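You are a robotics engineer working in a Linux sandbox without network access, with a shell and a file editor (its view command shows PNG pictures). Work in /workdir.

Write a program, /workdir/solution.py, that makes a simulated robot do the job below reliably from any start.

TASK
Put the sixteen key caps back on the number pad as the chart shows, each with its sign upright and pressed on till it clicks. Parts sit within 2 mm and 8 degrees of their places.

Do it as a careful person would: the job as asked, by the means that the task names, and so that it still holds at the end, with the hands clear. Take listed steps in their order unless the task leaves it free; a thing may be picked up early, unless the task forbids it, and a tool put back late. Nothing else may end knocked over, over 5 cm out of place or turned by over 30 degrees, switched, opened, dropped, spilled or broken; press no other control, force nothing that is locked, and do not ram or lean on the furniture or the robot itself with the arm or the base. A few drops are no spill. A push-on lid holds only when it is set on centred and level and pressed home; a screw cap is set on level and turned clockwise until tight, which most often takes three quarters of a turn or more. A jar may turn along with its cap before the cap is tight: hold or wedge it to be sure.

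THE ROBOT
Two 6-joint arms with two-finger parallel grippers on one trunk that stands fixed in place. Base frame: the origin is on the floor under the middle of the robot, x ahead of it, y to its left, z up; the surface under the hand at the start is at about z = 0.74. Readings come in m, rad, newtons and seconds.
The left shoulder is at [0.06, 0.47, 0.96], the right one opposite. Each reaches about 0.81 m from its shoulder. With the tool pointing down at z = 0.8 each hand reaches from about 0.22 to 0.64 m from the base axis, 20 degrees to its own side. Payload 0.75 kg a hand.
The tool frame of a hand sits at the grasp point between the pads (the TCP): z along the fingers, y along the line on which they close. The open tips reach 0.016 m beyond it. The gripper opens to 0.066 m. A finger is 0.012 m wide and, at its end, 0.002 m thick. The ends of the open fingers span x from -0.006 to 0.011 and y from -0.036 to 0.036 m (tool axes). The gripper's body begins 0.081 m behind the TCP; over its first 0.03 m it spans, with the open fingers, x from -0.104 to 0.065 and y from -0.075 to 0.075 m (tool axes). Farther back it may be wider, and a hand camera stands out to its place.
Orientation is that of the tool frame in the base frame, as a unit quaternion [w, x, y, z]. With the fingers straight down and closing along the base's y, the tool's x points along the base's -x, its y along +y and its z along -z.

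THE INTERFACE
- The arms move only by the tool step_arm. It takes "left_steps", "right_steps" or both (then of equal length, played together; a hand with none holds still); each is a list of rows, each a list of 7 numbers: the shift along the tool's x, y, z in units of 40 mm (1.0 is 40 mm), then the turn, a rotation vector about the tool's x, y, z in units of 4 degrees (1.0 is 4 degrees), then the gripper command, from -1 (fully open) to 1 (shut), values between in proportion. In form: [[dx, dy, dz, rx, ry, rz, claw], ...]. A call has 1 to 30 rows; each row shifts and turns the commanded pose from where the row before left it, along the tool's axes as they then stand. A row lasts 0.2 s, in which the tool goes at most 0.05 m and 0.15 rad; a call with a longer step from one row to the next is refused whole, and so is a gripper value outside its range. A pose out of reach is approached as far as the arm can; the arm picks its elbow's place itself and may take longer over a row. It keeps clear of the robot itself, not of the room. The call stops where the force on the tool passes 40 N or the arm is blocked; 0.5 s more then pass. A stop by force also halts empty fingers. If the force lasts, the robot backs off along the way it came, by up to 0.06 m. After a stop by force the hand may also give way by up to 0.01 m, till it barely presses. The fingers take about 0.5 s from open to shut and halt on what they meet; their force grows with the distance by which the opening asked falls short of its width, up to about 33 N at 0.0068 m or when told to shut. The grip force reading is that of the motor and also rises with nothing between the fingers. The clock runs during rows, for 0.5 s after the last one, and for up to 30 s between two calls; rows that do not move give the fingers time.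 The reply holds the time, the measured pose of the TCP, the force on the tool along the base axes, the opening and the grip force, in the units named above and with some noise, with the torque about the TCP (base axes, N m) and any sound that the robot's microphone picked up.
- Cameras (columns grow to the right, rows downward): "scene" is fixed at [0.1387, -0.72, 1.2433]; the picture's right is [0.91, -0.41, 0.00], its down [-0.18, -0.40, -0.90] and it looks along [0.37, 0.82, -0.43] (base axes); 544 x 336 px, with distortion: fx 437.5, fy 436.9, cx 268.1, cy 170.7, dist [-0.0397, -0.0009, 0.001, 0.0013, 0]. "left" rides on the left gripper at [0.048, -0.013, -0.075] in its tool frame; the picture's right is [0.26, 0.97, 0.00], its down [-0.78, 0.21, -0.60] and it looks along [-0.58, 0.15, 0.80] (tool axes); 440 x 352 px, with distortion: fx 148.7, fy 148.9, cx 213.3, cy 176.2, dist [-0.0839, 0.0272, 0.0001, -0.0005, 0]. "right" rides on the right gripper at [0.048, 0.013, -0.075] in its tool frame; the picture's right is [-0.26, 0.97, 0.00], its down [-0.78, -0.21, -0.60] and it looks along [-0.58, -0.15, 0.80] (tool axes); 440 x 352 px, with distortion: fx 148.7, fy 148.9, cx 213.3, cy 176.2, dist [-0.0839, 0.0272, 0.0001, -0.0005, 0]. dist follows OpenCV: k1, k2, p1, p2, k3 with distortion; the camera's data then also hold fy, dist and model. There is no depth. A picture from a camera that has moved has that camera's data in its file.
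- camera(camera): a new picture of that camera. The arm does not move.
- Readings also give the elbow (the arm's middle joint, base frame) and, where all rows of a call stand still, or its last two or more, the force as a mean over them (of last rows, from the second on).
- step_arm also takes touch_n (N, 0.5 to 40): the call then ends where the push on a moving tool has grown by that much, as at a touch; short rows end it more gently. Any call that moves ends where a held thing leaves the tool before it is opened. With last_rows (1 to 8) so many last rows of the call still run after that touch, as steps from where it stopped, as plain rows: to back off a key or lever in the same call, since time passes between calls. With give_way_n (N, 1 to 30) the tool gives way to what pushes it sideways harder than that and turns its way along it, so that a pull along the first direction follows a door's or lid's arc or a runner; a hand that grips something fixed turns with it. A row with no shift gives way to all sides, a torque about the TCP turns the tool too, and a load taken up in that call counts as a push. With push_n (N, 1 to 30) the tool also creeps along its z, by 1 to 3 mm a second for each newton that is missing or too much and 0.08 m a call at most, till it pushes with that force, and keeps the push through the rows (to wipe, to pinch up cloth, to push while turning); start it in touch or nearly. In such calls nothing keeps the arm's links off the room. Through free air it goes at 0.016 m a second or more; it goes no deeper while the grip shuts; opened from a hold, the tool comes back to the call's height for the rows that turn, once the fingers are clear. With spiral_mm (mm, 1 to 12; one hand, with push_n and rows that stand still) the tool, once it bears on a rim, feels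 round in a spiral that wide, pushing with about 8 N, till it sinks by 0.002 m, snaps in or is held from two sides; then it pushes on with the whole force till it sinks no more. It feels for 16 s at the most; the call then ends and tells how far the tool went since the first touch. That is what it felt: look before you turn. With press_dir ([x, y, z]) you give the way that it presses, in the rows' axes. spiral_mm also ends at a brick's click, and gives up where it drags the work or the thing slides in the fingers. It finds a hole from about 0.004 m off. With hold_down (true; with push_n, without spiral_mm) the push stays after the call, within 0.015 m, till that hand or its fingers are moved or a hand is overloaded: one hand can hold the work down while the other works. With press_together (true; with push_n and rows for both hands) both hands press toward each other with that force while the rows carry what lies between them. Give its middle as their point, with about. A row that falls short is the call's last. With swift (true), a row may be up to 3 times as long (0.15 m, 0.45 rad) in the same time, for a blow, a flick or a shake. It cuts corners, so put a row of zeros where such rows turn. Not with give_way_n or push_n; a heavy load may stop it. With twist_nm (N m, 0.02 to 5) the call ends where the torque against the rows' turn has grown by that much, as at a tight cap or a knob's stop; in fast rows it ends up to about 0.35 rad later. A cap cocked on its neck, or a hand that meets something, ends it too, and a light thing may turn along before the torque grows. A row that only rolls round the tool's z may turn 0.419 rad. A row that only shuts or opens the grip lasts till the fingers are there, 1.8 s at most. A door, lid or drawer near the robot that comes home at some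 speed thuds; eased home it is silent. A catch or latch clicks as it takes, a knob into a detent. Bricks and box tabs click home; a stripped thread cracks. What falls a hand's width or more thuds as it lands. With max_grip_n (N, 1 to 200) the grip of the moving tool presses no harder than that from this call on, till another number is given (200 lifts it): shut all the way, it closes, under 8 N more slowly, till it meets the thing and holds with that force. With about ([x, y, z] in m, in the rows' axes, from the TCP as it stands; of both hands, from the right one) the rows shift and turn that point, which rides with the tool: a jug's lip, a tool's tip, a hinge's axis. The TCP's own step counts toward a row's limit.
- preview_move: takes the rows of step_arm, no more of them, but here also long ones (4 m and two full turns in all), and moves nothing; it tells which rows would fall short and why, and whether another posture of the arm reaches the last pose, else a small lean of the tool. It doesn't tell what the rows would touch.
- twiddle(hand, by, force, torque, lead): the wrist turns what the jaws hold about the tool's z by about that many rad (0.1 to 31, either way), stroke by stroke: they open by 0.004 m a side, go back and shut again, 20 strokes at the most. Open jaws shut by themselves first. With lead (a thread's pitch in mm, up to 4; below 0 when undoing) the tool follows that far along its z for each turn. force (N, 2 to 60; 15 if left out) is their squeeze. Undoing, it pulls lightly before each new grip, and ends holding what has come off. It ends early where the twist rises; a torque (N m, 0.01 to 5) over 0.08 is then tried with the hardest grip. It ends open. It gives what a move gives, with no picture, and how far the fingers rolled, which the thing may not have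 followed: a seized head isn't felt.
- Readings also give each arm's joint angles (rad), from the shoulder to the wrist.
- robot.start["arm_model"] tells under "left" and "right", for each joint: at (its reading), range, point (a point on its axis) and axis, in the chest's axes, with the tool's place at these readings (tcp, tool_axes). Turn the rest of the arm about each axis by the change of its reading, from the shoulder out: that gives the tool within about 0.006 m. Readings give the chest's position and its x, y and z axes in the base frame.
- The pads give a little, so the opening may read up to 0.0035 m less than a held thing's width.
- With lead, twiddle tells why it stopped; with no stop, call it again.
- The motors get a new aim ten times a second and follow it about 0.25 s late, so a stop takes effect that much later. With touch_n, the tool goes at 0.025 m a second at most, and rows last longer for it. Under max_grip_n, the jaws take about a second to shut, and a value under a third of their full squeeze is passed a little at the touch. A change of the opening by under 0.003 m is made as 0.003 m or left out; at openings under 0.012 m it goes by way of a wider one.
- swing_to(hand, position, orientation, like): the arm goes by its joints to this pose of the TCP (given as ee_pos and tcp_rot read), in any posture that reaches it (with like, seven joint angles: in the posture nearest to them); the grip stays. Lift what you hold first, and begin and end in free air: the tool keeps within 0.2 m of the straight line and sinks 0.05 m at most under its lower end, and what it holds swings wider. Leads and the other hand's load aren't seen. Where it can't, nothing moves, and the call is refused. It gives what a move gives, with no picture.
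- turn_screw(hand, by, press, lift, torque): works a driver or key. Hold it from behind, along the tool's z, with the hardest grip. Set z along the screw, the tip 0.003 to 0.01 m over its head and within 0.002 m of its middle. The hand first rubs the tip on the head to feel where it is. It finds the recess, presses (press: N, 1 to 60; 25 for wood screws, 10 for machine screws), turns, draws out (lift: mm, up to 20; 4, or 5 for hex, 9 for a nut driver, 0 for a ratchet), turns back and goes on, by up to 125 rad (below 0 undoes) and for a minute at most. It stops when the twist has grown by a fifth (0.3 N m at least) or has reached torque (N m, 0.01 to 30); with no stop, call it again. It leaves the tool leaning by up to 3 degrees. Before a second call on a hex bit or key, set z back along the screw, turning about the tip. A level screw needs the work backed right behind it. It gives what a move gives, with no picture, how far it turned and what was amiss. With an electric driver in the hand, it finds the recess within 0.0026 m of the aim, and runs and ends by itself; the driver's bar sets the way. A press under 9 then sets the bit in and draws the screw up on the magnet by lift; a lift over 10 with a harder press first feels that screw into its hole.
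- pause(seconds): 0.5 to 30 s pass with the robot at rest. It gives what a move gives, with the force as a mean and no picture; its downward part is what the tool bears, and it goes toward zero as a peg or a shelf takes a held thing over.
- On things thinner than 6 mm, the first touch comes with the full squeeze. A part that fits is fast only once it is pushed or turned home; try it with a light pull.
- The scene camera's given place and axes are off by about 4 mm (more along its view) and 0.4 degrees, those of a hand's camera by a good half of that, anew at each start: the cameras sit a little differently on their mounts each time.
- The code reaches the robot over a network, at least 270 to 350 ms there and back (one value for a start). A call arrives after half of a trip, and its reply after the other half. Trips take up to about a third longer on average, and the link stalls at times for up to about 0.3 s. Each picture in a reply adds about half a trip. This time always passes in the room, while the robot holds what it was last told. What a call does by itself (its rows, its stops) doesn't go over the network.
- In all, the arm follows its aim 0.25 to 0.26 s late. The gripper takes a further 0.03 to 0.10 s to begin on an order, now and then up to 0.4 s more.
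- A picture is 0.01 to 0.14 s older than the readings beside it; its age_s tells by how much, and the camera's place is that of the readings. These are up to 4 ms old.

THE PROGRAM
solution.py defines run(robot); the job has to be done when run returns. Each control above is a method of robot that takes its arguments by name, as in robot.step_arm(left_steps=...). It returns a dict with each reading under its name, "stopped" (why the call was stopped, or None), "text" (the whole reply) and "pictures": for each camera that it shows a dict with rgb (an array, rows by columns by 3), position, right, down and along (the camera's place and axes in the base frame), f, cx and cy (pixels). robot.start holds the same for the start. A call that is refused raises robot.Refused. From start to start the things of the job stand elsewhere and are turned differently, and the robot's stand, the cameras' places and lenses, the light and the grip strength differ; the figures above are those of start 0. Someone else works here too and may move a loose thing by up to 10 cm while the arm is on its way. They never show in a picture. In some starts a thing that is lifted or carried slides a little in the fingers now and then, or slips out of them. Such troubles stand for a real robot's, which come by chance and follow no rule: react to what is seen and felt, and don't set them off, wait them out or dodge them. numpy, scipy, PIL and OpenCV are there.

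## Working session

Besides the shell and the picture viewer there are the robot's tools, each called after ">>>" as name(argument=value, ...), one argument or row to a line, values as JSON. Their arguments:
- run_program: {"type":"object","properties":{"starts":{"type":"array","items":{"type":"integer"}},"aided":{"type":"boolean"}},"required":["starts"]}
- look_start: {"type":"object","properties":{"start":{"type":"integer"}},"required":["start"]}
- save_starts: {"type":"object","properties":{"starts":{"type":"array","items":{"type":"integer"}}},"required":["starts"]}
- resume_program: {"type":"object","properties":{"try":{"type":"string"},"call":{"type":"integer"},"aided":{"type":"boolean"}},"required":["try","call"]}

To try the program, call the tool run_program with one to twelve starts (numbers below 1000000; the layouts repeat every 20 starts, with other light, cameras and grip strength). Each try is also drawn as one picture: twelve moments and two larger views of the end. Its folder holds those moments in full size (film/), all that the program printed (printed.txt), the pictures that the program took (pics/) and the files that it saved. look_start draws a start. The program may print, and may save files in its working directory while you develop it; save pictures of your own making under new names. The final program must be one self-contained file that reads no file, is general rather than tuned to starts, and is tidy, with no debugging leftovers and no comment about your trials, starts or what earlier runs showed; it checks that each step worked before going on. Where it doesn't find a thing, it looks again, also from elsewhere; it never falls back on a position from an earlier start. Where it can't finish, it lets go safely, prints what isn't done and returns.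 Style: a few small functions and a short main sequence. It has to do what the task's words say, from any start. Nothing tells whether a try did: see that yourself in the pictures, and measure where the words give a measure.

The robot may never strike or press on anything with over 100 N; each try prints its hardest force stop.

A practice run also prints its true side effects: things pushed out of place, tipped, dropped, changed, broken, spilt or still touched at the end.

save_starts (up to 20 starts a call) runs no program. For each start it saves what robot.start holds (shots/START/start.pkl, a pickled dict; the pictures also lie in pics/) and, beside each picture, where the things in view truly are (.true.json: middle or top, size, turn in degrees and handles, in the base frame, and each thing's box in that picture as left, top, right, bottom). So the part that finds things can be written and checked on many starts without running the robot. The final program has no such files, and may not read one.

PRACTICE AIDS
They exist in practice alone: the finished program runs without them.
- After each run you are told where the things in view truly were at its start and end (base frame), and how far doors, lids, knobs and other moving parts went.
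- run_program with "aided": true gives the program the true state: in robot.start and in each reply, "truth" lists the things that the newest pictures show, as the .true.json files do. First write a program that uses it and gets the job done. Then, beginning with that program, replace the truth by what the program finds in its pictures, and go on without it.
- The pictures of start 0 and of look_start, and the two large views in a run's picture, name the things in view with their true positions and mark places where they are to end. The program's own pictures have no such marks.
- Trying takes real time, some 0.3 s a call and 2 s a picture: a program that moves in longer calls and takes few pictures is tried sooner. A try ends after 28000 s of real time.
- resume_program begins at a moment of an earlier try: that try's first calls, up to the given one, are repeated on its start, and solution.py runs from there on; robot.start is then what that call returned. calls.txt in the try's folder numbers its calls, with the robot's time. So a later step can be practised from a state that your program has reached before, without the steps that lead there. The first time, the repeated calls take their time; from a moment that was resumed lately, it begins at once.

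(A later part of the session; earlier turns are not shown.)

```bash
cd /workdir; show(){ grep -n "" runs/014_start$1/notes.txt | grep -B$3 -A$4 "$2" | cut -d: -f2- | cut -c1-190; }; echo S3; show 3 "TROUBLE 2 stopped" 9 3; echo S8; show 8 "TROUBLE 5" 19 0; show 8 "TROUBLE 6 stopped" 6 2; echo S7; show 7 "TROUBLE" 16 12
```

```text
S3
[291] held d=[-0.03 -0.11 -0.03 -0.04 -0.22 -0.16] fit=1.0 opening=13.5
[292] land 2 at=[ 0.71 -0.28 32.35] F=3.2
[294] pressed 2 at=[ 2.51  0.46 30.39] F=1.1 clicked=False
[296] held d=[-0.33 -0.03 -0.01 -0.01  0.42 -0.29] fit=1.0 opening=13.3
[297] land 2 at=[ 1.17  0.69 33.35] F=2.2
[299] pressed 2 at=[ 2.97  0.54 32.17] F=0.8 clicked=False
[301] held d=[-0.12 -0.03 -0.01 -0.01  0.11 -0.07] fit=1.0 opening=13.3
[302] land 2 at=[ 0.88  0.41 33.4 ] F=5.6
[304] REPLY swing_to None stopped (right hand): the held thing left the tool; the commanded pose is now the measured one
[304] TROUBLE 2 stopped (right hand): the held thing left the tool; the commanded pose is now the measured one
[311] survey -100 -130 3 Enter 0 Del 4
[313] survey -35 -140 3 Enter 0 Del 4
[316] survey -100 130 3 Enter 0 Del 4
S8
[177] pressed 4 at=[ 0.56  0.05 29.76] F=-0.7 clicked=True
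[181] seated 4 d=[ 0.29  0.09  0.02  0.02 -0.   -1.56] fit=1.0 score=[0.95 0.59 0.5  0.55]
[184] cap 5 d=[-0.05  0.27  0.    0.    0.    0.06] at=[-66.75 195.94  10.     0.     0.    11.2 ] fit=0.93 score=0.96 arm=left lean=30
[187] shut opening=15.4 before=[-1.42 -0.11 -7.32] tip=[-1.57  1.2  -6.45] width=18.0
[189] held d=[ 0.06  0.1  -0.    0.03 -0.63 -0.04] fit=1.0 opening=15.4
[190] down at=[-0.24  0.78  0.94  0.03 -0.25  0.01] F=8.8 opening=15.4
[197] cap 5 d=[-0.48 -0.14  0.    0.    0.    0.35] at=[-85.35  25.55  10.     0.     0.    -0.08] fit=0.98 score=0.95 arm=right lean=30
[198] touch tip=[-85.85  26.91   0.57] F=6.4
[200] shut opening=14.0 before=[-2.37 -0.96 -3.56] tip=[-2.73 -0.86 -2.9 ] width=18.0
[202] held d=[ 0.12 -0.06 -0.   -0.02 -0.58  0.18] fit=1.0 opening=14.0
[204] held d=[-0.01 -0.06  0.   -0.02 -0.39 -0.02] fit=1.0 opening=14.0
[205] land 5 at=[ 0.27  3.95 39.34] F=8.3
[207] pressed 5 at=[-0.48 -0.44 29.64] F=-1.4 clicked=False
[209] held d=[ 1.44  0.06  0.06  0.03 -0.43  0.25] fit=0.65 opening=14.0
[210] land 5 at=[ 0.69  0.46 32.75] F=1.4
[212] pressed 5 at=[ 1.53  0.3  28.98] F=-1.6 clicked=False
[214] held d=[-0.08  0.05  0.04  0.02 -0.38  0.39] fit=0.65 opening=14.0
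[215] land 5 at=[ 0.15  0.92 32.63] F=2.0
[217] pressed 5 at=[ 0.62 -0.93 29.06] F=0.7 clicked=False
[218] TROUBLE 5 the cap does not go onto its stem
[244] seated 5 d=[ 0.13 -0.06  0.01  0.   -0.01  1.11] fit=1.0 score=[0.96 0.22 0.88 0.19]
[246] cap 6 d=[-0.18 -0.13  0.    0.    0.    0.29] at=[  -2.8  -196.32   10.      0.      0.     -4.1 ] fit=0.98 score=0.97 arm=right lean=30
[247] touch tip=[  -2.45 -194.05    0.21] F=5.5
[249] shut opening=13.8 before=[-1.05  0.49 -3.19] tip=[-0.22 -0.04 -2.43] width=18.0
[251] held d=[ 1.23 -0.07 -0.01 -0.02 -0.37 -0.13] fit=1.0 opening=13.8
[252] REPLY step_arm None stopped in row 6 (right hand): the held thing left the tool; the commanded pose is now the measured one
[252] TROUBLE 6 stopped in row 6 (right hand): the held thing left the tool; the commanded pose is now the measured one
[259] survey -100 -130 2 1 3 Enter 0 + Del 7
[261] survey -35 -140 2 1 3 Enter 0 + Del 8
S7
[364] land Del at=[ 0.96 -0.42 31.13] F=1.7
[366] pressed Del at=[ 1.37 -0.13 30.03] F=-0.2 clicked=True
[370] seated Del d=[ 0.17 -0.07  0.02  0.01 -0.01 -1.24] fit=1.0 score=[ 0.97 -0.02  0.87 -0.03]
[372] cap Enter d=[ 0.09 -0.59  0.    0.    0.    0.23] at=[ 66.33 -92.27  10.     0.     0.    -6.43] fit=0.85 score=0.96 arm=right lean=30
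[373] touch tip=[ 64.78 -91.04   0.15] F=7.3
[376] shut opening=14.1 before=[-0.57 -0.05 -3.78] tip=[ 0.21 -0.83 -3.54] width=18.0
[378] held d=[-0.09 -0.01  0.01  0.   -0.17  0.03] fit=0.86 opening=14.1
[380] held d=[-0.23 -0.03  0.06 -0.02 -0.39  0.04] fit=1.0 opening=14.1
[381] land Enter at=[ 0.62 -0.57 32.96] F=4.8
[383] pressed Enter at=[ 0.73 -0.38 30.46] F=-2.2 clicked=False
[385] held d=[ 0.06  0.06 -0.01  0.04  0.45 -0.64] fit=0.91 opening=14.1
[386] land Enter at=[ 2.63  0.84 33.9 ] F=3.6
[388] pressed Enter at=[ 1.64  0.71 30.57] F=0.4 clicked=False
[390] held d=[ 0.08  0.05 -0.02  0.03  0.65 -0.62] fit=0.98 opening=14.1
[391] land Enter at=[ 1.46  1.11 34.3 ] F=2.6
[393] pressed Enter at=[ 0.91  0.41 30.35] F=-0.5 clicked=False
[394] TROUBLE Enter the cap does not go onto its stem
[395] down at=[-0.19 -1.3   1.35 -0.32 -0.17 -0.06] F=9.7 opening=14.1
[401] cap Enter d=[0.13 0.05 0.   0.   0.   0.46] at=[-85.35  -1.62  10.     0.     0.     0.5 ] fit=0.85 score=0.95 arm=right lean=30
[402] touch tip=[-86.41   0.18   1.34] F=7.9
[405] shut opening=13.9 before=[-1.48  0.49 -3.24] tip=[-1.   -0.82 -3.22] width=18.0
[407] held d=[-0.68  0.    0.02  0.01 -0.28  0.16] fit=0.82 opening=13.9
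[409] held d=[-0.27 -0.09  0.05 -0.01 -0.12 -0.21] fit=0.93 opening=13.9
[410] land Enter at=[ 0.38 -0.2  32.07] F=1.8
[412] pressed Enter at=[ 0.96  0.19 30.69] F=-0.5 clicked=True
[416] seated Enter d=[ 0.22 -0.09  0.04  0.01 -0.05  0.07] fit=1.0 score=[ 0.95 -1.    0.94 -1.  ]
```

```bash
cd /workdir && cut -c1-170 runs/014_start6/notes.txt | grep -v "fingers\|pad w" | sed -n '5,50p'; grep -n "TROUBLE\|REPLY" runs/014_start6/notes.txt | cut -c1-200
```

```text
[18] cap / d=[-0.57  0.15  0.    0.    0.   -0.79] at=[ 62.15 143.13  10.     0.     0.    -4.17] fit=0.95 score=0.97 arm=left lean=30
[20] shut opening=15.6 before=[-0.53  0.93 -4.99] tip=[-0.98  2.09 -5.54] width=18.0
[22] held d=[ 0.39 -0.    0.02 -0.   -0.06  0.02] fit=1.0 opening=15.6
[23] down at=[ 1.86 -0.63  0.75 -0.07 -0.15 -0.01] F=4.9 opening=15.6
[30] cap / d=[-0.15 -0.01  0.    0.    0.    0.29] at=[-83.96  24.98  10.     0.     0.    -0.33] fit=0.91 score=0.98 arm=right lean=30
[31] touch tip=[-82.69  27.44   0.  ] F=4.6
[34] shut opening=14.4 before=[-0.48  1.38 -3.18] tip=[-0.34  1.99 -3.3 ] width=18.0
[36] held d=[ 0.65 -0.11 -0.02 -0.03 -0.12 -0.35] fit=0.96 opening=14.4
[38] held d=[-0.22 -0.04 -0.01 -0.01  0.31 -0.35] fit=1.0 opening=14.4
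[39] land / at=[ 0.46  0.14 31.8 ] F=3.1
[41] pressed / at=[ 1.   -0.26 29.33] F=0.8 clicked=True
[45] seated / d=[-0.02  0.03 -0.   -0.01 -0.01  0.83] fit=0.97 score=[0.97 0.1  0.98 0.11]
[47] cap * d=[0.42 0.19 0.   0.   0.   0.23] at=[   0.34 -141.45   10.      0.      0.      4.97] fit=0.98 score=0.97 arm=right lean=30
[48] touch tip=[   1.66 -140.71   -0.16] F=4.1
[53] shut opening=14.1 before=[-0.16  0.95 -3.  ] tip=[ 0.58  0.14 -2.29] width=18.0
[55] held d=[ 0.63 -0.14 -0.03 -0.04 -0.22 -0.09] fit=1.0 opening=14.1
[57] held d=[-0.28 -0.04 -0.01 -0.01  0.09 -0.08] fit=0.81 opening=14.1
[58] land * at=[ 0.65  0.7  32.2 ] F=2.0
[60] pressed * at=[ 3.24  1.1  31.17] F=1.8 clicked=False
[62] held d=[-0.2  -0.09 -0.   -0.03  0.01 -0.39] fit=0.62 opening=14.1
[63] land * at=[ 2.88 -1.48 36.29] F=6.0
[65] pressed * at=[11.87 -0.13 25.44] F=1.2 clicked=False
[67] held d=[ 0.49  0.01  0.01  0.01  0.07 -0.15] fit=0.6 opening=13.8
[68] land * at=[ 1.42  1.39 36.03] F=8.7
[70] pressed * at=[-3.26 -0.92 30.53] F=-0.2 clicked=False
[71] TROUBLE * the cap does not go onto its stem
[72] down at=[ 1.42 -0.18  1.59  0.2  -0.23 -0.11] F=5.9 opening=13.8
[76] forget at=[-85.  25.] fit=0.36
[78] survey -100 -130 2 6 1 3 7 Enter 4 8 9 0 + 5 - Del 14
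[80] survey -35 -140 2 6 1 3 7 Enter 4 8 9 0 + 5 - Del 14
[83] survey -100 130 2 6 1 3 7 Enter 4 8 9 0 + 5 - Del 14
[85] survey -35 140 2 6 1 3 7 Enter 4 8 9 0 + 5 - Del 14
[88] survey 30 -110 2 6 1 3 7 Enter 4 8 9 0 + 5 - Del 14
[91] survey 30 120 2 6 1 3 7 Enter 4 8 9 0 + 5 - Del 14
[94] survey -140 -40 2 6 1 3 7 Enter 4 8 9 0 + 5 - Del 14
[97] survey -140 60 2 6 1 3 7 Enter 4 8 9 0 + 5 - Del 14
[100] survey 20 0 2 6 1 3 7 Enter 4 8 9 0 + 5 - Del 15
[102] survey -140 -210 2 6 1 3 7 Enter 4 8 9 0 + 5 - Del 15
[105] survey -140 210 2 6 1 3 7 Enter 4 8 9 0 + 5 - Del 15
[108] survey 0 -215 2 6 1 3 7 Enter 4 8 9 0 + 5 - Del 15
[111] survey 0 215 2 6 1 3 7 Enter 4 8 9 0 + 5 - Del 15
[114] survey -190 -130 2 6 1 3 7 Enter 4 8 9 0 + 5 - Del 15
[117] survey -190 130 2 6 1 3 7 Enter 4 8 9 0 + 5 - Del 15
[117] TROUBLE * its cap is not found
[120] cap - d=[-0.11  0.39  0.    0.    0.   -1.12] at=[-67.67  88.18  10.     0.     0.    11.94] fit=0.93 score=0.87 arm=right lean=30
[121] touch tip=[-69.93  89.8    0.07] F=7.4
34:[71] TROUBLE * the cap does not go onto its stem
52:[117] TROUBLE * its cap is not found
125:[309] TROUBLE 5 its cap is not found
143:[351] TROUBLE 5 its cap is not found
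221:[533] TROUBLE Del its cap is not found
238:[575] TROUBLE Del its cap is not found
```

```bash
cd /workdir && cat build.sh && wc -l my/*.py && cat my/vis.py
```

```text
#!/bin/sh
cd /workdir; cat my/vis.py my/arm.py my/job.py my/spy.py > solution.py
[ -n "$1" ] && printf '\n%s\n' "$1" >> solution.py
python -c "import ast;ast.parse(open('/workdir/solution.py').read())"
  245 my/arm.py
   24 my/base0.py
   69 my/calib1.py
   32 my/calib2.py
   39 my/calib3.py
   41 my/calib4.py
   30 my/calib5.py
   27 my/dev.py
   84 my/exp1.py
   25 my/exp2.py
   43 my/exp3.py
   79 my/fitdev.py
   16 my/geo.py
    5 my/gos.py
    6 my/heard.py
  320 my/job.py
   36 my/kf.py
   34 my/kin.py
    5 my/pads.py
   16 my/plot.py
   25 my/rep.py
   10 my/shots.py
   55 my/spy.py
   24 my/sysid.py
   25 my/t1.py
   12 my/t10.py
    9 my/t11.py
   15 my/t12.py
   17 my/t13.py
   25 my/t14.py
   19 my/t15.py
   10 my/t16.py
    8 my/t17.py
   15 my/t2.py
   16 my/t3.py
   15 my/t4.py
   28 my/t5.py
   43 my/t6.py
   22 my/t7.py
    9 my/t8.py
   15 my/t9.py
  333 my/vis.py
 1926 total
"""Puts the loose key caps back on the number pad.

Lengths are in mm. Poses are 4 x 4 matrices in the pad's frame: the origin on the mat under the pad's middle,
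x toward the Num row, z up. A cap's own frame lies in the middle of its top, with x the way its sign stands.
"""
import functools
import itertools

import cv2
import numpy as np
from numpy.linalg import inv, norm
from scipy.optimize import linear_sum_assignment
from scipy.spatial.transform import Rotation

# The chart: each key's row and column, the keys of double length, and the signs as strokes in tenths of a mm.
CHART = {'Num': (0, 0), '/': (0, 1), '*': (0, 2), '-': (0, 3), '7': (1, 0), '8': (1, 1), '9': (1, 2),
         '+': (1.5, 3), '4': (2, 0), '5': (2, 1), '6': (2, 2), '1': (3, 0), '2': (3, 1), '3': (3, 2),
         'Enter': (3.5, 3), '0': (4, 0.5), 'Del': (4, 2)}
UNITS = {key: (1, 1) for key in CHART} | {'+': (2, 1), 'Enter': (2, 1), '0': (1, 2)}
SIGNS = {
    '/': '-10,-46 9,49',
    '*': '0,17 0,32|-15,20 0,17 15,20|-10,2 0,17 10,2',
    '-': '-7,5 6,5',
    '+': '-35,5 31,4|-2,-30 -2,39',
    '1': '-23,29 3,39 3,-36|-25,-42 28,-41',
    '2': '-27,26 -15,41 9,42 23,28 16,8 -12,-16 -28,-37 28,-39',
    '3': '-29,23 -12,38 10,38 23,24 12,3 -9,-4|9,-8 22,-15 23,-35 3,-44 -19,-40 -29,-24',
    '4': '32,-21 -36,-18 13,47 15,-46',
    '5': '25,42 -22,41 -25,2 3,9 21,1 24,-27 8,-41 -15,-40 -30,-26',
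    '6': '24,32 5,44 -17,36 -26,7 -20,-30 -1,-41 20,-33 25,-7 12,8 -7,6 -19,-1',
    '7': '-31,40 27,39 0,-8 -11,-48',
    '8': '-12,9 -26,17 -23,36 0,44 21,33 19,14 5,4 -22,-4 -29,-30 -4,-43 21,-34 23,-12 9,-2',
    '9': '-26,-27 -6,-40 14,-33 25,-6 20,34 1,45 -22,37 -25,8 -11,-4 7,-3 20,5',
    '0': '-4,47 -22,34 -26,-2 -20,-31 -1,-39 16,-31 23,1 19,33 4,46',
    'Del': '-48,22 -49,-18 -21,-18 -10,3 -22,21 -49,21|24,-6 30,2 13,11 0,-5 12,-18 26,-19|48,29 47,-22',
    'Enter': '-58,0 55,0'}

# Sizes of the parts.
PITCH, CAP_FOOT, CAP_TOP, CAP_HEIGHT = 19.05, 18.0, 14.5, 10.0
PLATE, HOUSING, STEM, SEATED = 12.5, 17.0, 23.1, 29.8
CASE, HOLDER = np.array([103.3, 84.4]), np.array([118.0, 99.0])

# How a block's edges show in a picture: its outline in one of three ways, its top's rim, both, or not at all.
BRIGHT, DARK, RED, TOP, CAP, PLAIN = range(6)
FACES = np.array([(4, 5, 6, 7), (0, 1, 5, 4), (1, 2, 6, 5), (2, 3, 7, 6), (3, 0, 4, 7), (3, 2, 1, 0)])
BESIDE = np.array([(1, 2, 3, 4), (5, 2, 0, 4), (5, 3, 0, 1), (5, 4, 0, 2), (5, 1, 0, 3), (3, 2, 1, 4)])

# In the tool frame: the fingertips' lowest corner, and hulls round one half of the shut gripper.
TIP = np.array([-1.1, 0, 16])
GRIPPER = [np.array(hull, float) for hull in (
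    [(9, 0, 16), (-1, 0, 16), (9, 2, 16), (-1, 2, 16), (20, 0, -35), (20, 22, -35), (-30, 0, -40), (-30, 28, -40)],
    [(24, 0, -45), (24, 26, -45), (20, 0, -35), (20, 22, -35), (25, 0, -60), (25, 40, -60), (-30, 40, -60), (-30, 0, -60)],
    [(-30, 0, -40), (-30, 28, -40), (-30, 60, -75), (-60, 60, -75), (-60, -33, -75), (-40, -33, -75), (20, 40, -75)])]


# ---------------------------------------------------------------- geometry

def frame(at=(0, 0, 0), turn=(0, 0, 0)):
    pose = np.eye(4)
    pose[:3, :3] = turn if np.ndim(turn) == 2 else Rotation.from_rotvec(turn).as_matrix()
    pose[:3, 3] = at
    return pose


def yawed(degrees, at=(0, 0, 0)):
    return frame(at, (0, 0, np.radians(degrees)))


def up(height):
    return frame((0, 0, height))


def twist(pose):
    return np.r_[pose[:3, 3], Rotation.from_matrix(pose[:3, :3]).as_rotvec()]


def gap(goal, pose):
    return np.r_[(goal - pose)[:3, 3], twist(goal @ inv(pose))[3:]]


def between(start, goal, share):
    step = gap(goal, start) * share
    return frame(start[:3, 3] + step[:3], frame(turn=step[3:])[:3, :3] @ start[:3, :3])


def moved(pose, points):
    return np.asarray(points, float) @ pose[:3, :3].T + pose[:3, 3]


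def leaning(at, lean, yaw=0):
    """Hand pose with the fingertips' lowest corner at a point, leaning forward, the camera on the far side."""
    turn = Rotation.from_euler('xyz', (180, -lean, yaw), degrees=True).as_matrix()
    return frame(np.array(at, float) - turn @ TIP, turn)


def seat(key, height=SEATED):
    row, column = CHART[key]
    return frame(((2 - row) * PITCH, (1.5 - column) * PITCH, height))


def block(at, low, high, foot, top=None):
    square = np.array([(1, 1), (-1, 1), (-1, -1), (1, -1)]) / 2
    return np.vstack([np.c_[square * size + at, [z] * 4] for size, z in ((foot, low), (foot if top is None else top, high))])


def cap_block(units):
    extra = (np.array(units) - 1) * PITCH
    return block((0, 0), -CAP_HEIGHT, 0, extra + CAP_FOOT, extra + CAP_TOP)


def pad_blocks(mounted):
    parts = [(block((0, 0), 0, PLATE - 0.1, CASE), PLAIN), (block((0, 0), PLATE - 0.1, PLATE, CASE - 8), BRIGHT)]
    for corner, size in itertools.product(((1, 1), (-1, 1), (-1, -1), (1, -1)), ((5, 17.6), (17.6, 5))):
        parts.append((block((HOLDER - size) / 2 * corner, 0, 4.9, size), BRIGHT))
    for key in CHART:
        at = seat(key)[:2, 3]
        if key in mounted:
            parts.append((moved(seat(key), cap_block(UNITS[key])), TOP))
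        else:
            parts += [(block(at, PLATE, HOUSING, 14.1, 11.3), DARK), (block(at, HOUSING, STEM, 5, 5.9), RED)]
    return parts


def finger_blocks(opening):
    return [(np.vstack([block((1.95, side * (opening / 2 + 7.8)), -12, 0, (25.3, 10.55))[:4],
                        block((3.85, side * (opening / 2 + 0.93)), 0, 16, (9.85, 1.86))[4:]]), DARK) for side in (1, -1)]


# ---------------------------------------------------------------- pictures

class View:
    """A hand camera's picture; place is the camera's pose, and hidden marks what the gripper covers."""

    def __init__(self, picture):
        self.rgb = picture['rgb'].astype(np.float32)
        self.lens = np.array([[picture['f'], 0, picture['cx']], [0, picture['fy'], picture['cy']], [0, 0, 1]])
        self.dist = np.array(picture['dist'], float)
        axes = Rotation.from_matrix(np.array([picture[name] for name in ('right', 'down', 'along')]).T)
        self.place = frame(np.array(picture['position']) * 1000, axes.as_matrix())
        r, g, _ = cv2.split(self.rgb)
        self.layers = {BRIGHT: g, DARK: -g, RED: r - g, TOP: np.maximum(r, g), CAP: np.maximum(r, g)}
        self.hidden = np.zeros(r.shape, np.uint8)

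    def pixels(self, points):
        x, y = np.moveaxis(points[..., :2] / np.maximum(points[..., 2:], 5), -1, 0)
        k1, k2, p1, p2, _ = self.dist
        r2 = np.minimum(x * x + y * y, 9)
        gain = 1 + k1 * r2 + k2 * r2 * r2
        bent = np.stack([x * gain + 2 * p1 * x * y + p2 * (r2 + 2 * x * x), y * gain + 2 * p2 * x * y + p1 * (r2 + 2 * y * y)], -1)
        return bent * self.lens.diagonal()[:2] + self.lens[:2, 2]

    def on_level(self, pixels, height):
        flat = cv2.undistortPointsIter(pixels.reshape(-1, 1, 2), self.lens, self.dist, None, None, (3, 30, 1e-6))[:, 0]
        rays = np.c_[flat, np.ones(len(flat))] @ self.place[:3, :3].T
        return self.place[:3, 3] + rays * ((height - self.place[2, 3]) / np.minimum(rays[:, 2], -1e-3))[:, None]

    def paint(self, canvas, points, value, rim):
        hull = cv2.convexHull(np.round(self.pixels(points)).astype(np.int32))
        cv2.fillConvexPoly(canvas, hull, value)
        cv2.polylines(canvas, [hull], True, value, rim)

    def patch(self, pose, span):
        """The picture resampled on a square in a pose's xy plane (x up, y to the left), and where that is in sight."""
        x, y = np.meshgrid(span[::-1], span[::-1], indexing='ij')
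        points = moved(inv(self.place) @ pose, np.stack([x, y, 0 * x], -1))
        pixels = self.pixels(points).astype(np.float32)
        hidden = cv2.remap(self.hidden, pixels, None, cv2.INTER_NEAREST, borderValue=255)
        return sample(self.rgb, pixels), (hidden == 0) & (norm(points[..., :2], axis=-1) < 1.5 * points[..., 2])


def sample(layer, pixels):
    return cv2.remap(layer, pixels.astype(np.float32), None, cv2.INTER_CUBIC, borderMode=cv2.BORDER_REPLICATE)


def visible_edges(view, parts, pose):
    """Points on a body's edges that the camera should see, the edges' ways there, and how they show."""
    body = np.array([corners for corners, _ in parts])
    corners = moved(pose, body)
    quads, pixels = corners[:, FACES], view.pixels(corners)
    facing = (np.cross(quads[:, :, 1] - quads[:, :, 0], quads[:, :, 2] - quads[:, :, 1]) * quads[:, :, 0]).sum(-1) < 0
    cover, found = np.zeros_like(view.hidden), []
    for rank, i in enumerate(sorted(range(len(parts)), key=lambda i: (body[i, 4, 2], -norm(corners[i].mean(0))))):
        view.paint(cover, corners[i], rank, 3)
        kind = parts[i][1]
        for face, side in itertools.product(np.nonzero(facing[i, :5])[0], range(4)):
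            rim, outline = face == 0 and kind in (TOP, CAP), not facing[i, BESIDE[face, side]] and kind not in (TOP, PLAIN)
            a, b = FACES[face, side], FACES[face, (side + 1) % 4]
            length = min(norm(pixels[i, a] - pixels[i, b]), 300)
            count = (rim or outline) * int(length / (2.2 if rim or kind != CAP else 4.4))
            found += [(i, a, b, (1.5 + (length - 3) * (n + 0.5) / count) / length, kind, rank) for n in range(count)]
    i, a, b, share, kinds, ranks = np.array(found).reshape(-1, 6).T
    i, a, b = (index.astype(int) for index in (i, a, b))
    along = body[i, b] - body[i, a]
    points = body[i, a] + share[:, None] * along
    cover = np.pad(np.maximum(cover, view.hidden)[4:-4, 4:-4], 4, constant_values=255)
    u, v = np.round(view.pixels(moved(pose, points))).clip(0, np.array(cover.shape[::-1]) - 1).astype(int).T
    seen = cover[v, u] <= ranks
    return points[seen], (along / norm(along, axis=1, keepdims=True))[seen], kinds[seen]


def inward(view, pose, points, along):
    at = view.pixels(moved(pose, points))
    way = view.pixels(moved(pose, points + 0.1 * along)) - at
    return at, way[:, ::-1] * (1, -1) / norm(way, axis=1, keepdims=True)


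def slopes(view, kinds, at, normal, offsets):
    where = at[:, None] + offsets
    out = np.zeros(where.shape[:2])
    for kind in np.unique(kinds):
        own = kinds == kind
        half = 0.6 * normal[own, None]
        out[own] = sample(view.layers[kind], where[own] + half) - sample(view.layers[kind], where[own] - half)
    return out


def nearest_edges(view, kinds, at, normal, reach):
    steps = np.arange(-reach - 0.5, reach + 0.51, 0.25)
    slope = slopes(view, kinds, at, normal, steps[:, None] * normal[:, None])
    peak = (slope[:, 1:-1] >= slope[:, 2:]) & (slope[:, 1:-1] > slope[:, :-2])
    merit = peak * slope[:, 1:-1] * np.exp(-0.5 * (steps[1:-1] / reach) ** 2)
    best = merit.argmax(1) + 1
    before, top, after = (slope[np.arange(len(at)), best + k] for k in (-1, 0, 1))
    offset = steps[best] + 0.125 * (after - before) / np.maximum(2 * top - before - after, 1e-3)
    return np.clip(offset, -reach - 1, reach + 1), np.clip(merit.max(1) / 30 - 0.15, 0, 1)


def track(view, parts, guess, spread, search=4, least=10):
    """Fit a body's pose to the picture's edges; spread is how far the guess may be off.

    Gives the pose, the share of the edges that fit, and the pose's covariance.
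    """
    start = inv(view.place) @ guess
    pose, bloom = start.copy(), 0.0
    nudges = [frame(nudge[:3], nudge[3:]) for nudge in np.eye(6) * 1e-3]
    stiff = 1 / np.r_[spread, 0.3] ** 2
    for reach in (None, 2.5, 2, 1.5, 1.2):
        points, along, kinds = visible_edges(view, parts, pose)
        if len(points) < least:
            return guess, 0.0, None
        at, normal = inward(view, pose, points, along)
        if reach is None:
            grid = np.mgrid[-search:search + 1, -search:search + 1].reshape(2, -1).T
            merit = np.tanh(slopes(view, kinds, at, normal, grid) / 60).clip(-0.2).sum(0)
            pose[:2, 3] += grid[merit.argmax()] * np.median(moved(pose, points)[:, 2]) / view.lens[0, 0]
            continue
        offset, trust = nearest_edges(view, kinds, at, normal, reach)
        rates = np.array([((view.pixels(moved(pose @ nudge, points)) - at) * normal).sum(1) * 1e3 for nudge in nudges] + [np.ones(len(at))])
        drift, step = np.r_[twist(inv(start) @ pose), 0], np.r_[np.zeros(6), bloom]
        for _ in range(6):
            weight = trust / (1 + ((offset - step @ rates) / (0.3 * reach)) ** 2) / 0.36
            doubt = inv(rates * weight @ rates.T + np.diag(stiff))
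            step = doubt @ (rates @ (weight * offset) - stiff * drift)
        pose, bloom = pose @ frame(step[:3], step[3:6]), step[6]
    track.last = (kinds, at, normal, offset - step @ rates, trust, bloom)  #dev
    return view.place @ pose, float(np.mean((abs(offset - step @ rates) < 0.7) & (trust > 0.1))), doubt[:6, :6]


def find_pad(view, table):
    """Rough pose of the bare pad, from the pattern of its red stems."""
    r, g, b = cv2.split(view.rgb)
    red = cv2.GaussianBlur(r - g - abs(g - b), (0, 0), 1.2)
    red -= cv2.GaussianBlur(red, (0, 0), 4).clip(0)
    _, _, stats, spots = cv2.connectedComponentsWithStats((red > 0.3 * np.sort(red.ravel())[-40]).astype(np.uint8))
    spots = spots[(stats[:, 4] >= 4) & (stats[:, 4] < 250)][:80]
    if len(spots) < 13:
        return None
    seen = view.on_level(spots, table + STEM)[:, :2] @ (1, 1j)
    anchor = seen[(abs(seen[:, None] - seen) < 40).sum(1).argmax()]
    stems = np.array([seat(key, STEM - 1)[:3, 3] for key in SIGNS])
    pattern = stems[:, :2] @ (1, 1j)
    turns = np.outer(np.exp(1j * np.radians(np.arange(0, 360, 4))), np.arange(0.8, 1.25, 0.05)).ravel()
    misses = abs((anchor + turns[:, None, None] * (pattern - pattern[:, None])).reshape(-1, len(stems), 1) - seen)
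    best = misses[np.exp(-(misses.min(2) / 4) ** 2).sum(1).argmax()]
    hit = best.min(1) < 5
    if hit.sum() < 13:
        return None
    _, turn, at = cv2.solvePnP(stems[hit], spots[best.argmin(1)[hit]], view.lens, view.dist, flags=cv2.SOLVEPNP_SQPNP)
    return view.place @ frame(at.ravel(), turn.ravel())


def bright_spots(view):
    """Rough poses and units of the cap-sized bright spots on the mat."""
    span = np.arange(-150, 151)
    image, seen = view.patch(frame((*view.place[:2, 3], 0.7 * CAP_HEIGHT)), span)
    seen[[0, -1]] = seen[:, [0, -1]] = False
    light = image.max(-1).clip(0, 255).astype(np.uint8)
    ground = np.median(light[seen])
    light[~seen] = ground
    bright = (light > 1.3 * np.maximum(cv2.medianBlur(light, 61), 0.8 * ground)).astype(np.uint8)
    cv2.drawContours(bright, cv2.findContours(bright, cv2.RETR_EXTERNAL, cv2.CHAIN_APPROX_SIMPLE)[0], -1, 1, -1)
    bright = cv2.morphologyEx(bright, cv2.MORPH_OPEN, cv2.getStructuringElement(cv2.MORPH_ELLIPSE, (9, 9)))
    count, labels, stats, middles = cv2.connectedComponentsWithStats(bright)
    smooth = cv2.GaussianBlur(light.astype(np.float32), (0, 0), 0.8)
    slope = cv2.Scharr(smooth, -1, 0, 1) + 1j * cv2.Scharr(smooth, -1, 1, 0)
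    for label in range(1, count):
        own = (labels == label).astype(np.uint8)
        rim = cv2.morphologyEx(own, cv2.MORPH_GRADIENT, np.ones((5, 5))) > 0
        at = view.place[:2, 3] + span[-1] - middles[label][::-1]
        if 130 < stats[label, 4] < 1200 and seen[rim].all() and (abs(at) > CASE / 2 + 5).any():
            turn = np.angle((slope[rim] ** 4 / (abs(slope[rim]) + 1) ** 3).sum()) / 4
            sizes = np.ptp((np.argwhere(own) @ (1, 1j) * np.exp(-1j * turn)).view(float).reshape(-1, 2), axis=0)
            yield frame((*at, CAP_HEIGHT), (0, 0, turn)), (1, 1) if sizes.max() < 31 else (2, 1) if sizes[0] > sizes[1] else (1, 2)


def standard(images):
    """Square images as unit vectors, less their mean and their slope."""
    side = images.shape[-1]
    plane = np.linalg.qr(np.c_[np.ones(side * side), np.mgrid[:side, :side].reshape(2, -1).T])[0]
    flat = images.reshape(*images.shape[:-2], -1)
    flat = flat - flat @ plane @ plane.T
    return flat / (norm(flat, axis=-1, keepdims=True) + 1e-9)


@functools.cache
def sign_images(key):
    """A key's sign in its four quarter turns, each from sharp to blurred."""
    span = np.arange(-17, 18) / 3
    lines = [[complex(*map(int, point.split(','))) / 10 for point in line.split()] for line in SIGNS[key].split('|')]
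    dots = np.concatenate([np.linspace(a, b, round(abs(b - a) * 8), endpoint=False) for line in lines for a, b in zip(line, line[1:])])
    far = abs((span - 1j * span[:, None])[..., None] - dots)
    drawn = [np.exp(-0.5 * (far / blur) ** 2).sum(-1) for blur in (0.55, 0.8, 1.05)]
    return standard(np.array([[np.rot90(image, quarter) for image in drawn] for quarter in range(4)]))


def read_sign(view, pose, units):
    """How well a cap's top shows each key's sign (rows) in each quarter turn (columns), up to 1; None if it is hidden."""
    image, seen = view.patch(pose, np.arange(-19, 20) / 3)
    if seen.mean() < 0.95:
        return None
    shifted = standard(np.lib.stride_tricks.sliding_window_view(-image[..., 1], (35, 35))).reshape(25, -1)
    fitting = [[UNITS[key] == units[::(-1) ** quarter] for quarter in range(4)] for key in SIGNS]
    return np.where(fitting, [(sign_images(key) @ shifted.T).max((1, 2)) for key in SIGNS], -1)
```

```bash
cd /workdir && cat my/arm.py
```

```text
# ---------------------------------------------------------------- the arms

POSTURE = np.array([0.8, 0.7, 1.3, -0.4, 0.8, -2.1])  # joints of a hand that leans forward with its camera ahead
STIFFNESS = np.array([100, 280, 200, 50, 90, 10])  # N m per rad
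READY = np.array([3, 12, 2.5, 6, 8, 8]) / 1000  # how readily each joint makes a small correction, rad
TABLE = 745
QJ, QP, QY, KD, FLOOR = 0.001, 0.3, 0.002, 4, np.array([0.15, 0.15, 0.3, 0.004, 0.004, 0.002])


class Trouble(Exception):
    """A step did not work out."""


class Arm:
    """One arm, moved in the pad's frame. Pictures of the pad keep its joints' zero offsets up to date."""

    def __init__(self, robot, side):
        self.robot, self.side = robot, side
        model = robot.start['arm_model'][side]
        chest = frame(np.array(robot.start['chest position']) * 1000, np.array(robot.start['chest axes']).T)
        self.used = np.any(model['axis'], axis=1)
        axes = np.array(model['axis'])[self.used] @ chest[:3, :3].T
        self.axes, self.points = axes / norm(axes, axis=1, keepdims=True), moved(chest, np.array(model['point'])[self.used] * 1000)
        self.rest, self.limits = np.array(model['at'])[self.used], np.array(model['range'])[self.used]
        self.rest_pose = chest @ frame(np.array(model['tcp']) * 1000, Rotation.from_matrix(np.array(model['tool_axes']).T).as_matrix())
        self.offsets, self.pad = np.zeros(6), np.eye(4)
        self.doubt = np.diag(np.r_[0.015, 0.01, 0.01, 0.04, 0.04, 0.06, 30, 30, 10, 0.3] ** 2)
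        self.aim, self.claw, self.clicked, self.looks = None, -1.0, False, 0
        self.mount, self.camera = np.eye(4), None
        self.take(robot.start)

    def chain(self, joints):
        """The tool's pose in the base frame at these joint angles, and its Jacobian."""
        pose, axes, points = np.eye(4), [], []
        for axis, point, angle in zip(self.axes, self.points, joints - self.rest):
            axes.append(pose[:3, :3] @ axis)
            points.append(moved(pose, point))
            turn = cv2.Rodrigues(axis * angle)[0]
            pose = pose @ frame(point - turn @ point, turn)
        pose = pose @ self.rest_pose
        return pose, np.hstack([np.cross(axes, pose[:3, 3] - points), axes]).T

    def solve(self, goal, joints):
        for _ in range(40):
            pose, jacobian = self.chain(joints)
            step = np.linalg.lstsq(jacobian, gap(goal, pose), rcond=None)[0]
            joints = joints + step * min(1, 0.3 / (abs(step).max() + 1e-9))
            if abs(step).max() < 1e-4:
                return joints
        raise Trouble('a pose is out of reach')

    def joints_for(self, goal, near):
        return self.solve(self.pad @ goal, near + self.offsets) - self.offsets

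    def reaches(self, *goals):
        """Whether the arm gets to these poses with room to spare, neither stretched out nor with a straight wrist."""
        try:
            joints = np.array([self.joints_for(goal, POSTURE) for goal in goals])
        except Trouble:
            return False
        least = np.maximum(self.limits[:, 0] + 0.1, (-9, -9, 0.5, -1.7, 0.2, -9))
        most = np.minimum(self.limits[:, 1] - 0.06, (9, 9, 9, 1.7, 9, 9))
        return bool(((least < joints) & (joints < most)).all())

    @property
    def pose(self):
        return inv(self.pad) @ self.chain(self.joints + self.offsets)[0]

    def fuse(self, joints, read):
        """Sharpen the coarse readings of the joints with the reading of the tool's pose."""
        pose, jacobian = self.chain(joints)
        weights = 1 / np.array([0.1, 0.1, 0.1, 0.001, 0.001, 0.001]) ** 2
        self.joints = joints + np.linalg.solve(jacobian.T * weights @ jacobian + np.eye(6) / 0.0008 ** 2, jacobian.T @ (weights * gap(read, pose)))

    def take(self, reply, may_stop=False):
        w, x, y, z = reply[self.side + '_tcp_rot']
        self.read = frame(np.array(reply[self.side + '_ee_pos']) * 1000, Rotation.from_quat((x, y, z, w)).as_matrix())
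        self.fuse(np.array(reply[self.side + '_joint angles'])[self.used], self.read)
        self.opening = reply[self.side + '_opening'] * 1000
        self.force = reply[self.side + '_contact_force'][2]  #dev
        self.clicked |= any(sound in str(reply.get('heard')) for sound in ('snap', 'click'))
        if reply.get('stopped'):
            self.aim = None
            if not may_stop:
                raise Trouble(reply['stopped'])

    def ahead(self, joints, way):
        """The joints' aims that bring them to rest at these angles, against gravity and friction, coming this way."""
        lever = -self.chain(joints)[1][2, 1]
        rising, falling = np.array([(-4.5, 8.5, 0, -0.5, -2, -6), (4.5, 5 + 0.053 * lever, 18, 6, 4, 6)]) / 1000
        return joints - (rising + falling) / 2 - way * (rising - falling) / 2

    def swing(self, joints):
        aim = self.chain(joints)[0]
        x, y, z, w = Rotation.from_matrix(aim[:3, :3]).as_quat()
        reply = self.robot.swing_to(hand=self.side, position=(aim[:3, 3] / 1000).tolist(), orientation=[w, x, y, z],
                                    like=np.insert(joints, np.argmin(self.used), 0).tolist())
        self.aim = joints
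        self.take(reply)

    def send(self, *aims):
        if self.aim is None:
            self.swing(self.ahead(self.joints, 0))
        rows, last = [], self.chain(self.aim)[0]
        for aim in aims:
            start, goal = last, self.chain(aim)[0]
            parts = int(max(norm(gap(goal, start)[:3]) / 48, norm(gap(goal, start)[3:]) / 0.14)) + 1
            for part in range(parts):
                reached = between(start, goal, (part + 1) / parts)
                step, last = twist(inv(last) @ reached), reached
                rows.append([*(step[:3] / 40).tolist(), *(np.degrees(step[3:]) / 4).tolist(), self.claw])
        self.aim = aims[-1]
        for first in range(0, len(rows), 30):
            self.take(self.robot.step_arm(**{self.side + '_steps': rows[first:first + 30]}))

    def go(self, *goals, newtons=0):
        """Move along straight lines through these poses, slowing toward each."""
        start, joints, aims = self.pose, self.joints, []
        for goal in goals:
            count = int(max(norm(gap(goal, start)[:3]) / 25, norm(gap(goal, start)[3:]) / 0.09)) + 2
            first = joints
            for share in np.sin(np.linspace(0, np.pi / 2, count + 1)[1:]):
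                last, joints = joints, self.joints_for(between(start, goal, share), joints)
                aims.append(self.ahead(joints, np.sign(joints - last) * np.clip(abs(joints - first) / 0.0015, 0, 1)))
            start = goal
        self.send(*aims, *[aims[-1] + self.bearing(newtons)] * bool(newtons))
        note('go', self.side, miss=gap(goal, self.pose)[:3], dq=(joints - first) * 1000, err=(self.joints - joints) * 1000, lag=(self.joints - self.aim) * 1000, q=joints)  #dev

    def correction(self, goal, point):
        """Aims for a small move that puts a point of the tool where the goal has it, sparing the joints that stick most."""
        pose, jacobian = self.chain(self.joints + self.offsets)
        goal = self.pad @ goal
        jacobian[:3] += np.cross(jacobian[3:].T, pose[:3, :3] @ point).T
        error = np.r_[moved(goal, point) - moved(pose, point), gap(goal, pose)[3:]]
        weights = 1 / np.array([0.1, 0.1, 0.2, 0.012, 0.012, 0.012]) ** 2
        step = np.linalg.solve(jacobian.T * weights @ jacobian + np.diag(READY ** -2), jacobian.T @ (weights * error))
        way = np.where(abs(step) > 0.0005, np.sign(step), 0)
        aim = self.ahead(self.joints + step, way)
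        self.step = step  #dev
        return np.where(way * (self.aim + step - aim) > 0, self.aim + step, aim)

    def settle(self, goal, point, slack):
        """Correct in free air till a point of the tool is within the slack (x, y, z) of where the goal has it."""
        for _ in range(8):
            if norm((moved(goal, point) - moved(self.pose, point)) / slack) < 1:
                return
            before = self.joints  #dev
            self.swing(self.correction(goal, point))
            note('go', 'nudge', miss=moved(goal, point) - moved(self.pose, point), dq=self.step * 1000, err=(self.joints - before - self.step) * 1000, lag=(self.joints - self.aim) * 1000, q=self.joints)  #dev

    def bearing(self, newtons):
        """How much farther the joints must aim to bear straight down with this force."""
        return -self.chain(self.joints)[1][2] * newtons / 1000 / STIFFNESS

    def press(self, newtons, search):
        """Press straight down, feeling round so many mm for a way in, then ease off."""
        self.take(self.robot.step_arm(**{self.side + '_steps': [[0] * 6 + [self.claw]] * 2}, push_n=newtons, spiral_mm=search,
                                      press_dir=(-self.pose[2, :3]).tolist()), may_stop=True)
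        self.swing(self.ahead(self.joints, 0))

    def jaws(self, opening, now=True):
        self.claw = float(np.clip(1 - opening / 33, -1, 1))
        if now:
            self.send(self.ahead(self.joints, 0))

    def picture(self):
        reply = self.robot.camera(camera=self.side)
        view = View(reply['pictures'][self.side])
        self.looks += 1
        self.mount = between(self.mount, inv(self.read) @ view.place, 1 / self.looks)
        self.fuse(self.joints, view.place @ inv(self.mount))
        view.place = self.pose @ (self.mount if self.camera is None else self.camera)
        return view

    def rates(self, point):
        """How a pose of the hand at this point changes with the joints' zero offsets and with the pad's place."""
        pose, jacobian = self.chain(self.joints + self.offsets)
        jacobian[:3] += np.cross(jacobian[3:].T, moved(self.pad, point) - pose[:3, 3]).T
        shift = np.vstack([np.c_[np.eye(3), np.cross((0, 0, 1), point)], np.diag((0, 0, 0, 1))[1:]])
        return np.hstack([np.kron(np.eye(2), self.pad[:3, :3].T) @ jacobian, -shift])

    def update(self, rates, error, doubt):
        """A Kalman step for the joints' zero offsets and the pad's place."""
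        self.doubt += np.diag(np.r_[[QJ] * 6, [QP] * 3, QY] ** 2)
        gain = self.doubt @ rates.T @ inv(rates @ self.doubt @ rates.T + doubt)
        change = gain @ error
        self.doubt -= gain @ rates @ self.doubt
        self.offsets += change[:6]
        self.pad = self.pad @ frame(change[6:9], (0, 0, change[9]))

    def learn(self, view, pad, doubt):
        self.update(self.rates(np.zeros(3)), -twist(pad), KD * doubt + np.diag(FLOOR ** 2))
        view.place = self.pose @ self.camera

    def touched(self, height):
        """Take bearings from the fingertips resting on a level of this height."""
        tip = moved(self.pose, TIP)
        note('touch', tip=tip, F=self.force)  #dev
        self.update(self.rates(tip)[2:3], [height - tip[2]], 0.1 ** 2)

    def look(self, mounted, held=None):
        """Take a picture, mark what the gripper and the held cap hide, and take bearings from the pad."""
        view = self.picture()
        for hull, side in itertools.product(GRIPPER, (1, -1)):
            view.paint(view.hidden, moved(inv(self.camera), (hull + (0, self.opening / 2, 0)) * (1, side, 1)), 255, 3)
        if held is not None:
            view.paint(view.hidden, moved(inv(self.camera), held), 255, 7)
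        pad, fit, doubt = track(view, pad_blocks(mounted), np.eye(4), (4, 4, 3, 0.02, 0.02, 0.02), search=5, least=60)
        note('pad', quiet=True, d=deg(twist(pad)), fit=fit, n=len(track.last[0]))  #dev
        if fit > 0.6:
            self.learn(view, pad, doubt)
        LOG.append(('view', self.side, dict(place=view.place, camera=self.camera, opening=self.opening, mounted=set(mounted), held=held, q=fit)))  #dev
        return view

    def park(self):
        side = np.sign(self.points[0, 1])
        goal = inv(self.pad) @ leaning((370, 270 * side, TABLE + 130), 5)
        if self.camera is None:
            self.swing(self.joints_for(goal, POSTURE))
        elif norm(gap(goal, self.pose)[:3]) > 30:
            self.go(up(max(0, TRAVEL - moved(self.pose, TIP)[2])) @ self.pose, goal)

    def calibrate(self):
        """Find where the camera sits, from the fingers in its picture, then find the pad."""
        side, fingers = np.sign(self.points[0, 1]), 0
        for x, y, z in ((370, 60, 140), (330, 120, 130), (400, 0, 170), (340, 200, 150), (430, 100, 190), (400, -60, 120)):
            self.swing(self.joints_for(leaning((x, y * side, TABLE + z), 25), POSTURE))
            view = self.picture()
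            dark, view.layers[DARK] = view.layers[DARK], -view.rgb[..., 0] - view.rgb[..., 1]
            tool, fit, _ = track(view, finger_blocks(self.opening), self.pose, (3, 3, 3, 0.003, 0.003, 0.003), search=8)
            if fit > fingers:
                fingers, self.camera = fit, inv(tool) @ view.place
            note('fingers', d=deg(twist(inv(self.pose) @ tool)), fit=fit)  #dev
            view.place, view.layers[DARK] = self.pose @ self.camera, dark
            pad = find_pad(view, TABLE) if fingers > 0.8 else None
            if pad is not None:
                pad, fit, doubt = track(view, pad_blocks({'Num'}), pad, (10, 10, 8, 0.05, 0.05, 0.05), search=6)
                note('pad', w=deg(twist(pad)), fit=fit)  #dev
                if fit > 0.7:
                    self.pad = frame(pad[:3, 3], (0, 0, twist(pad)[5]))
                    return self.learn(view, inv(self.pad) @ pad, doubt)
        self.camera = None
        raise Trouble(f'the {self.side} hand does not find the pad')
```

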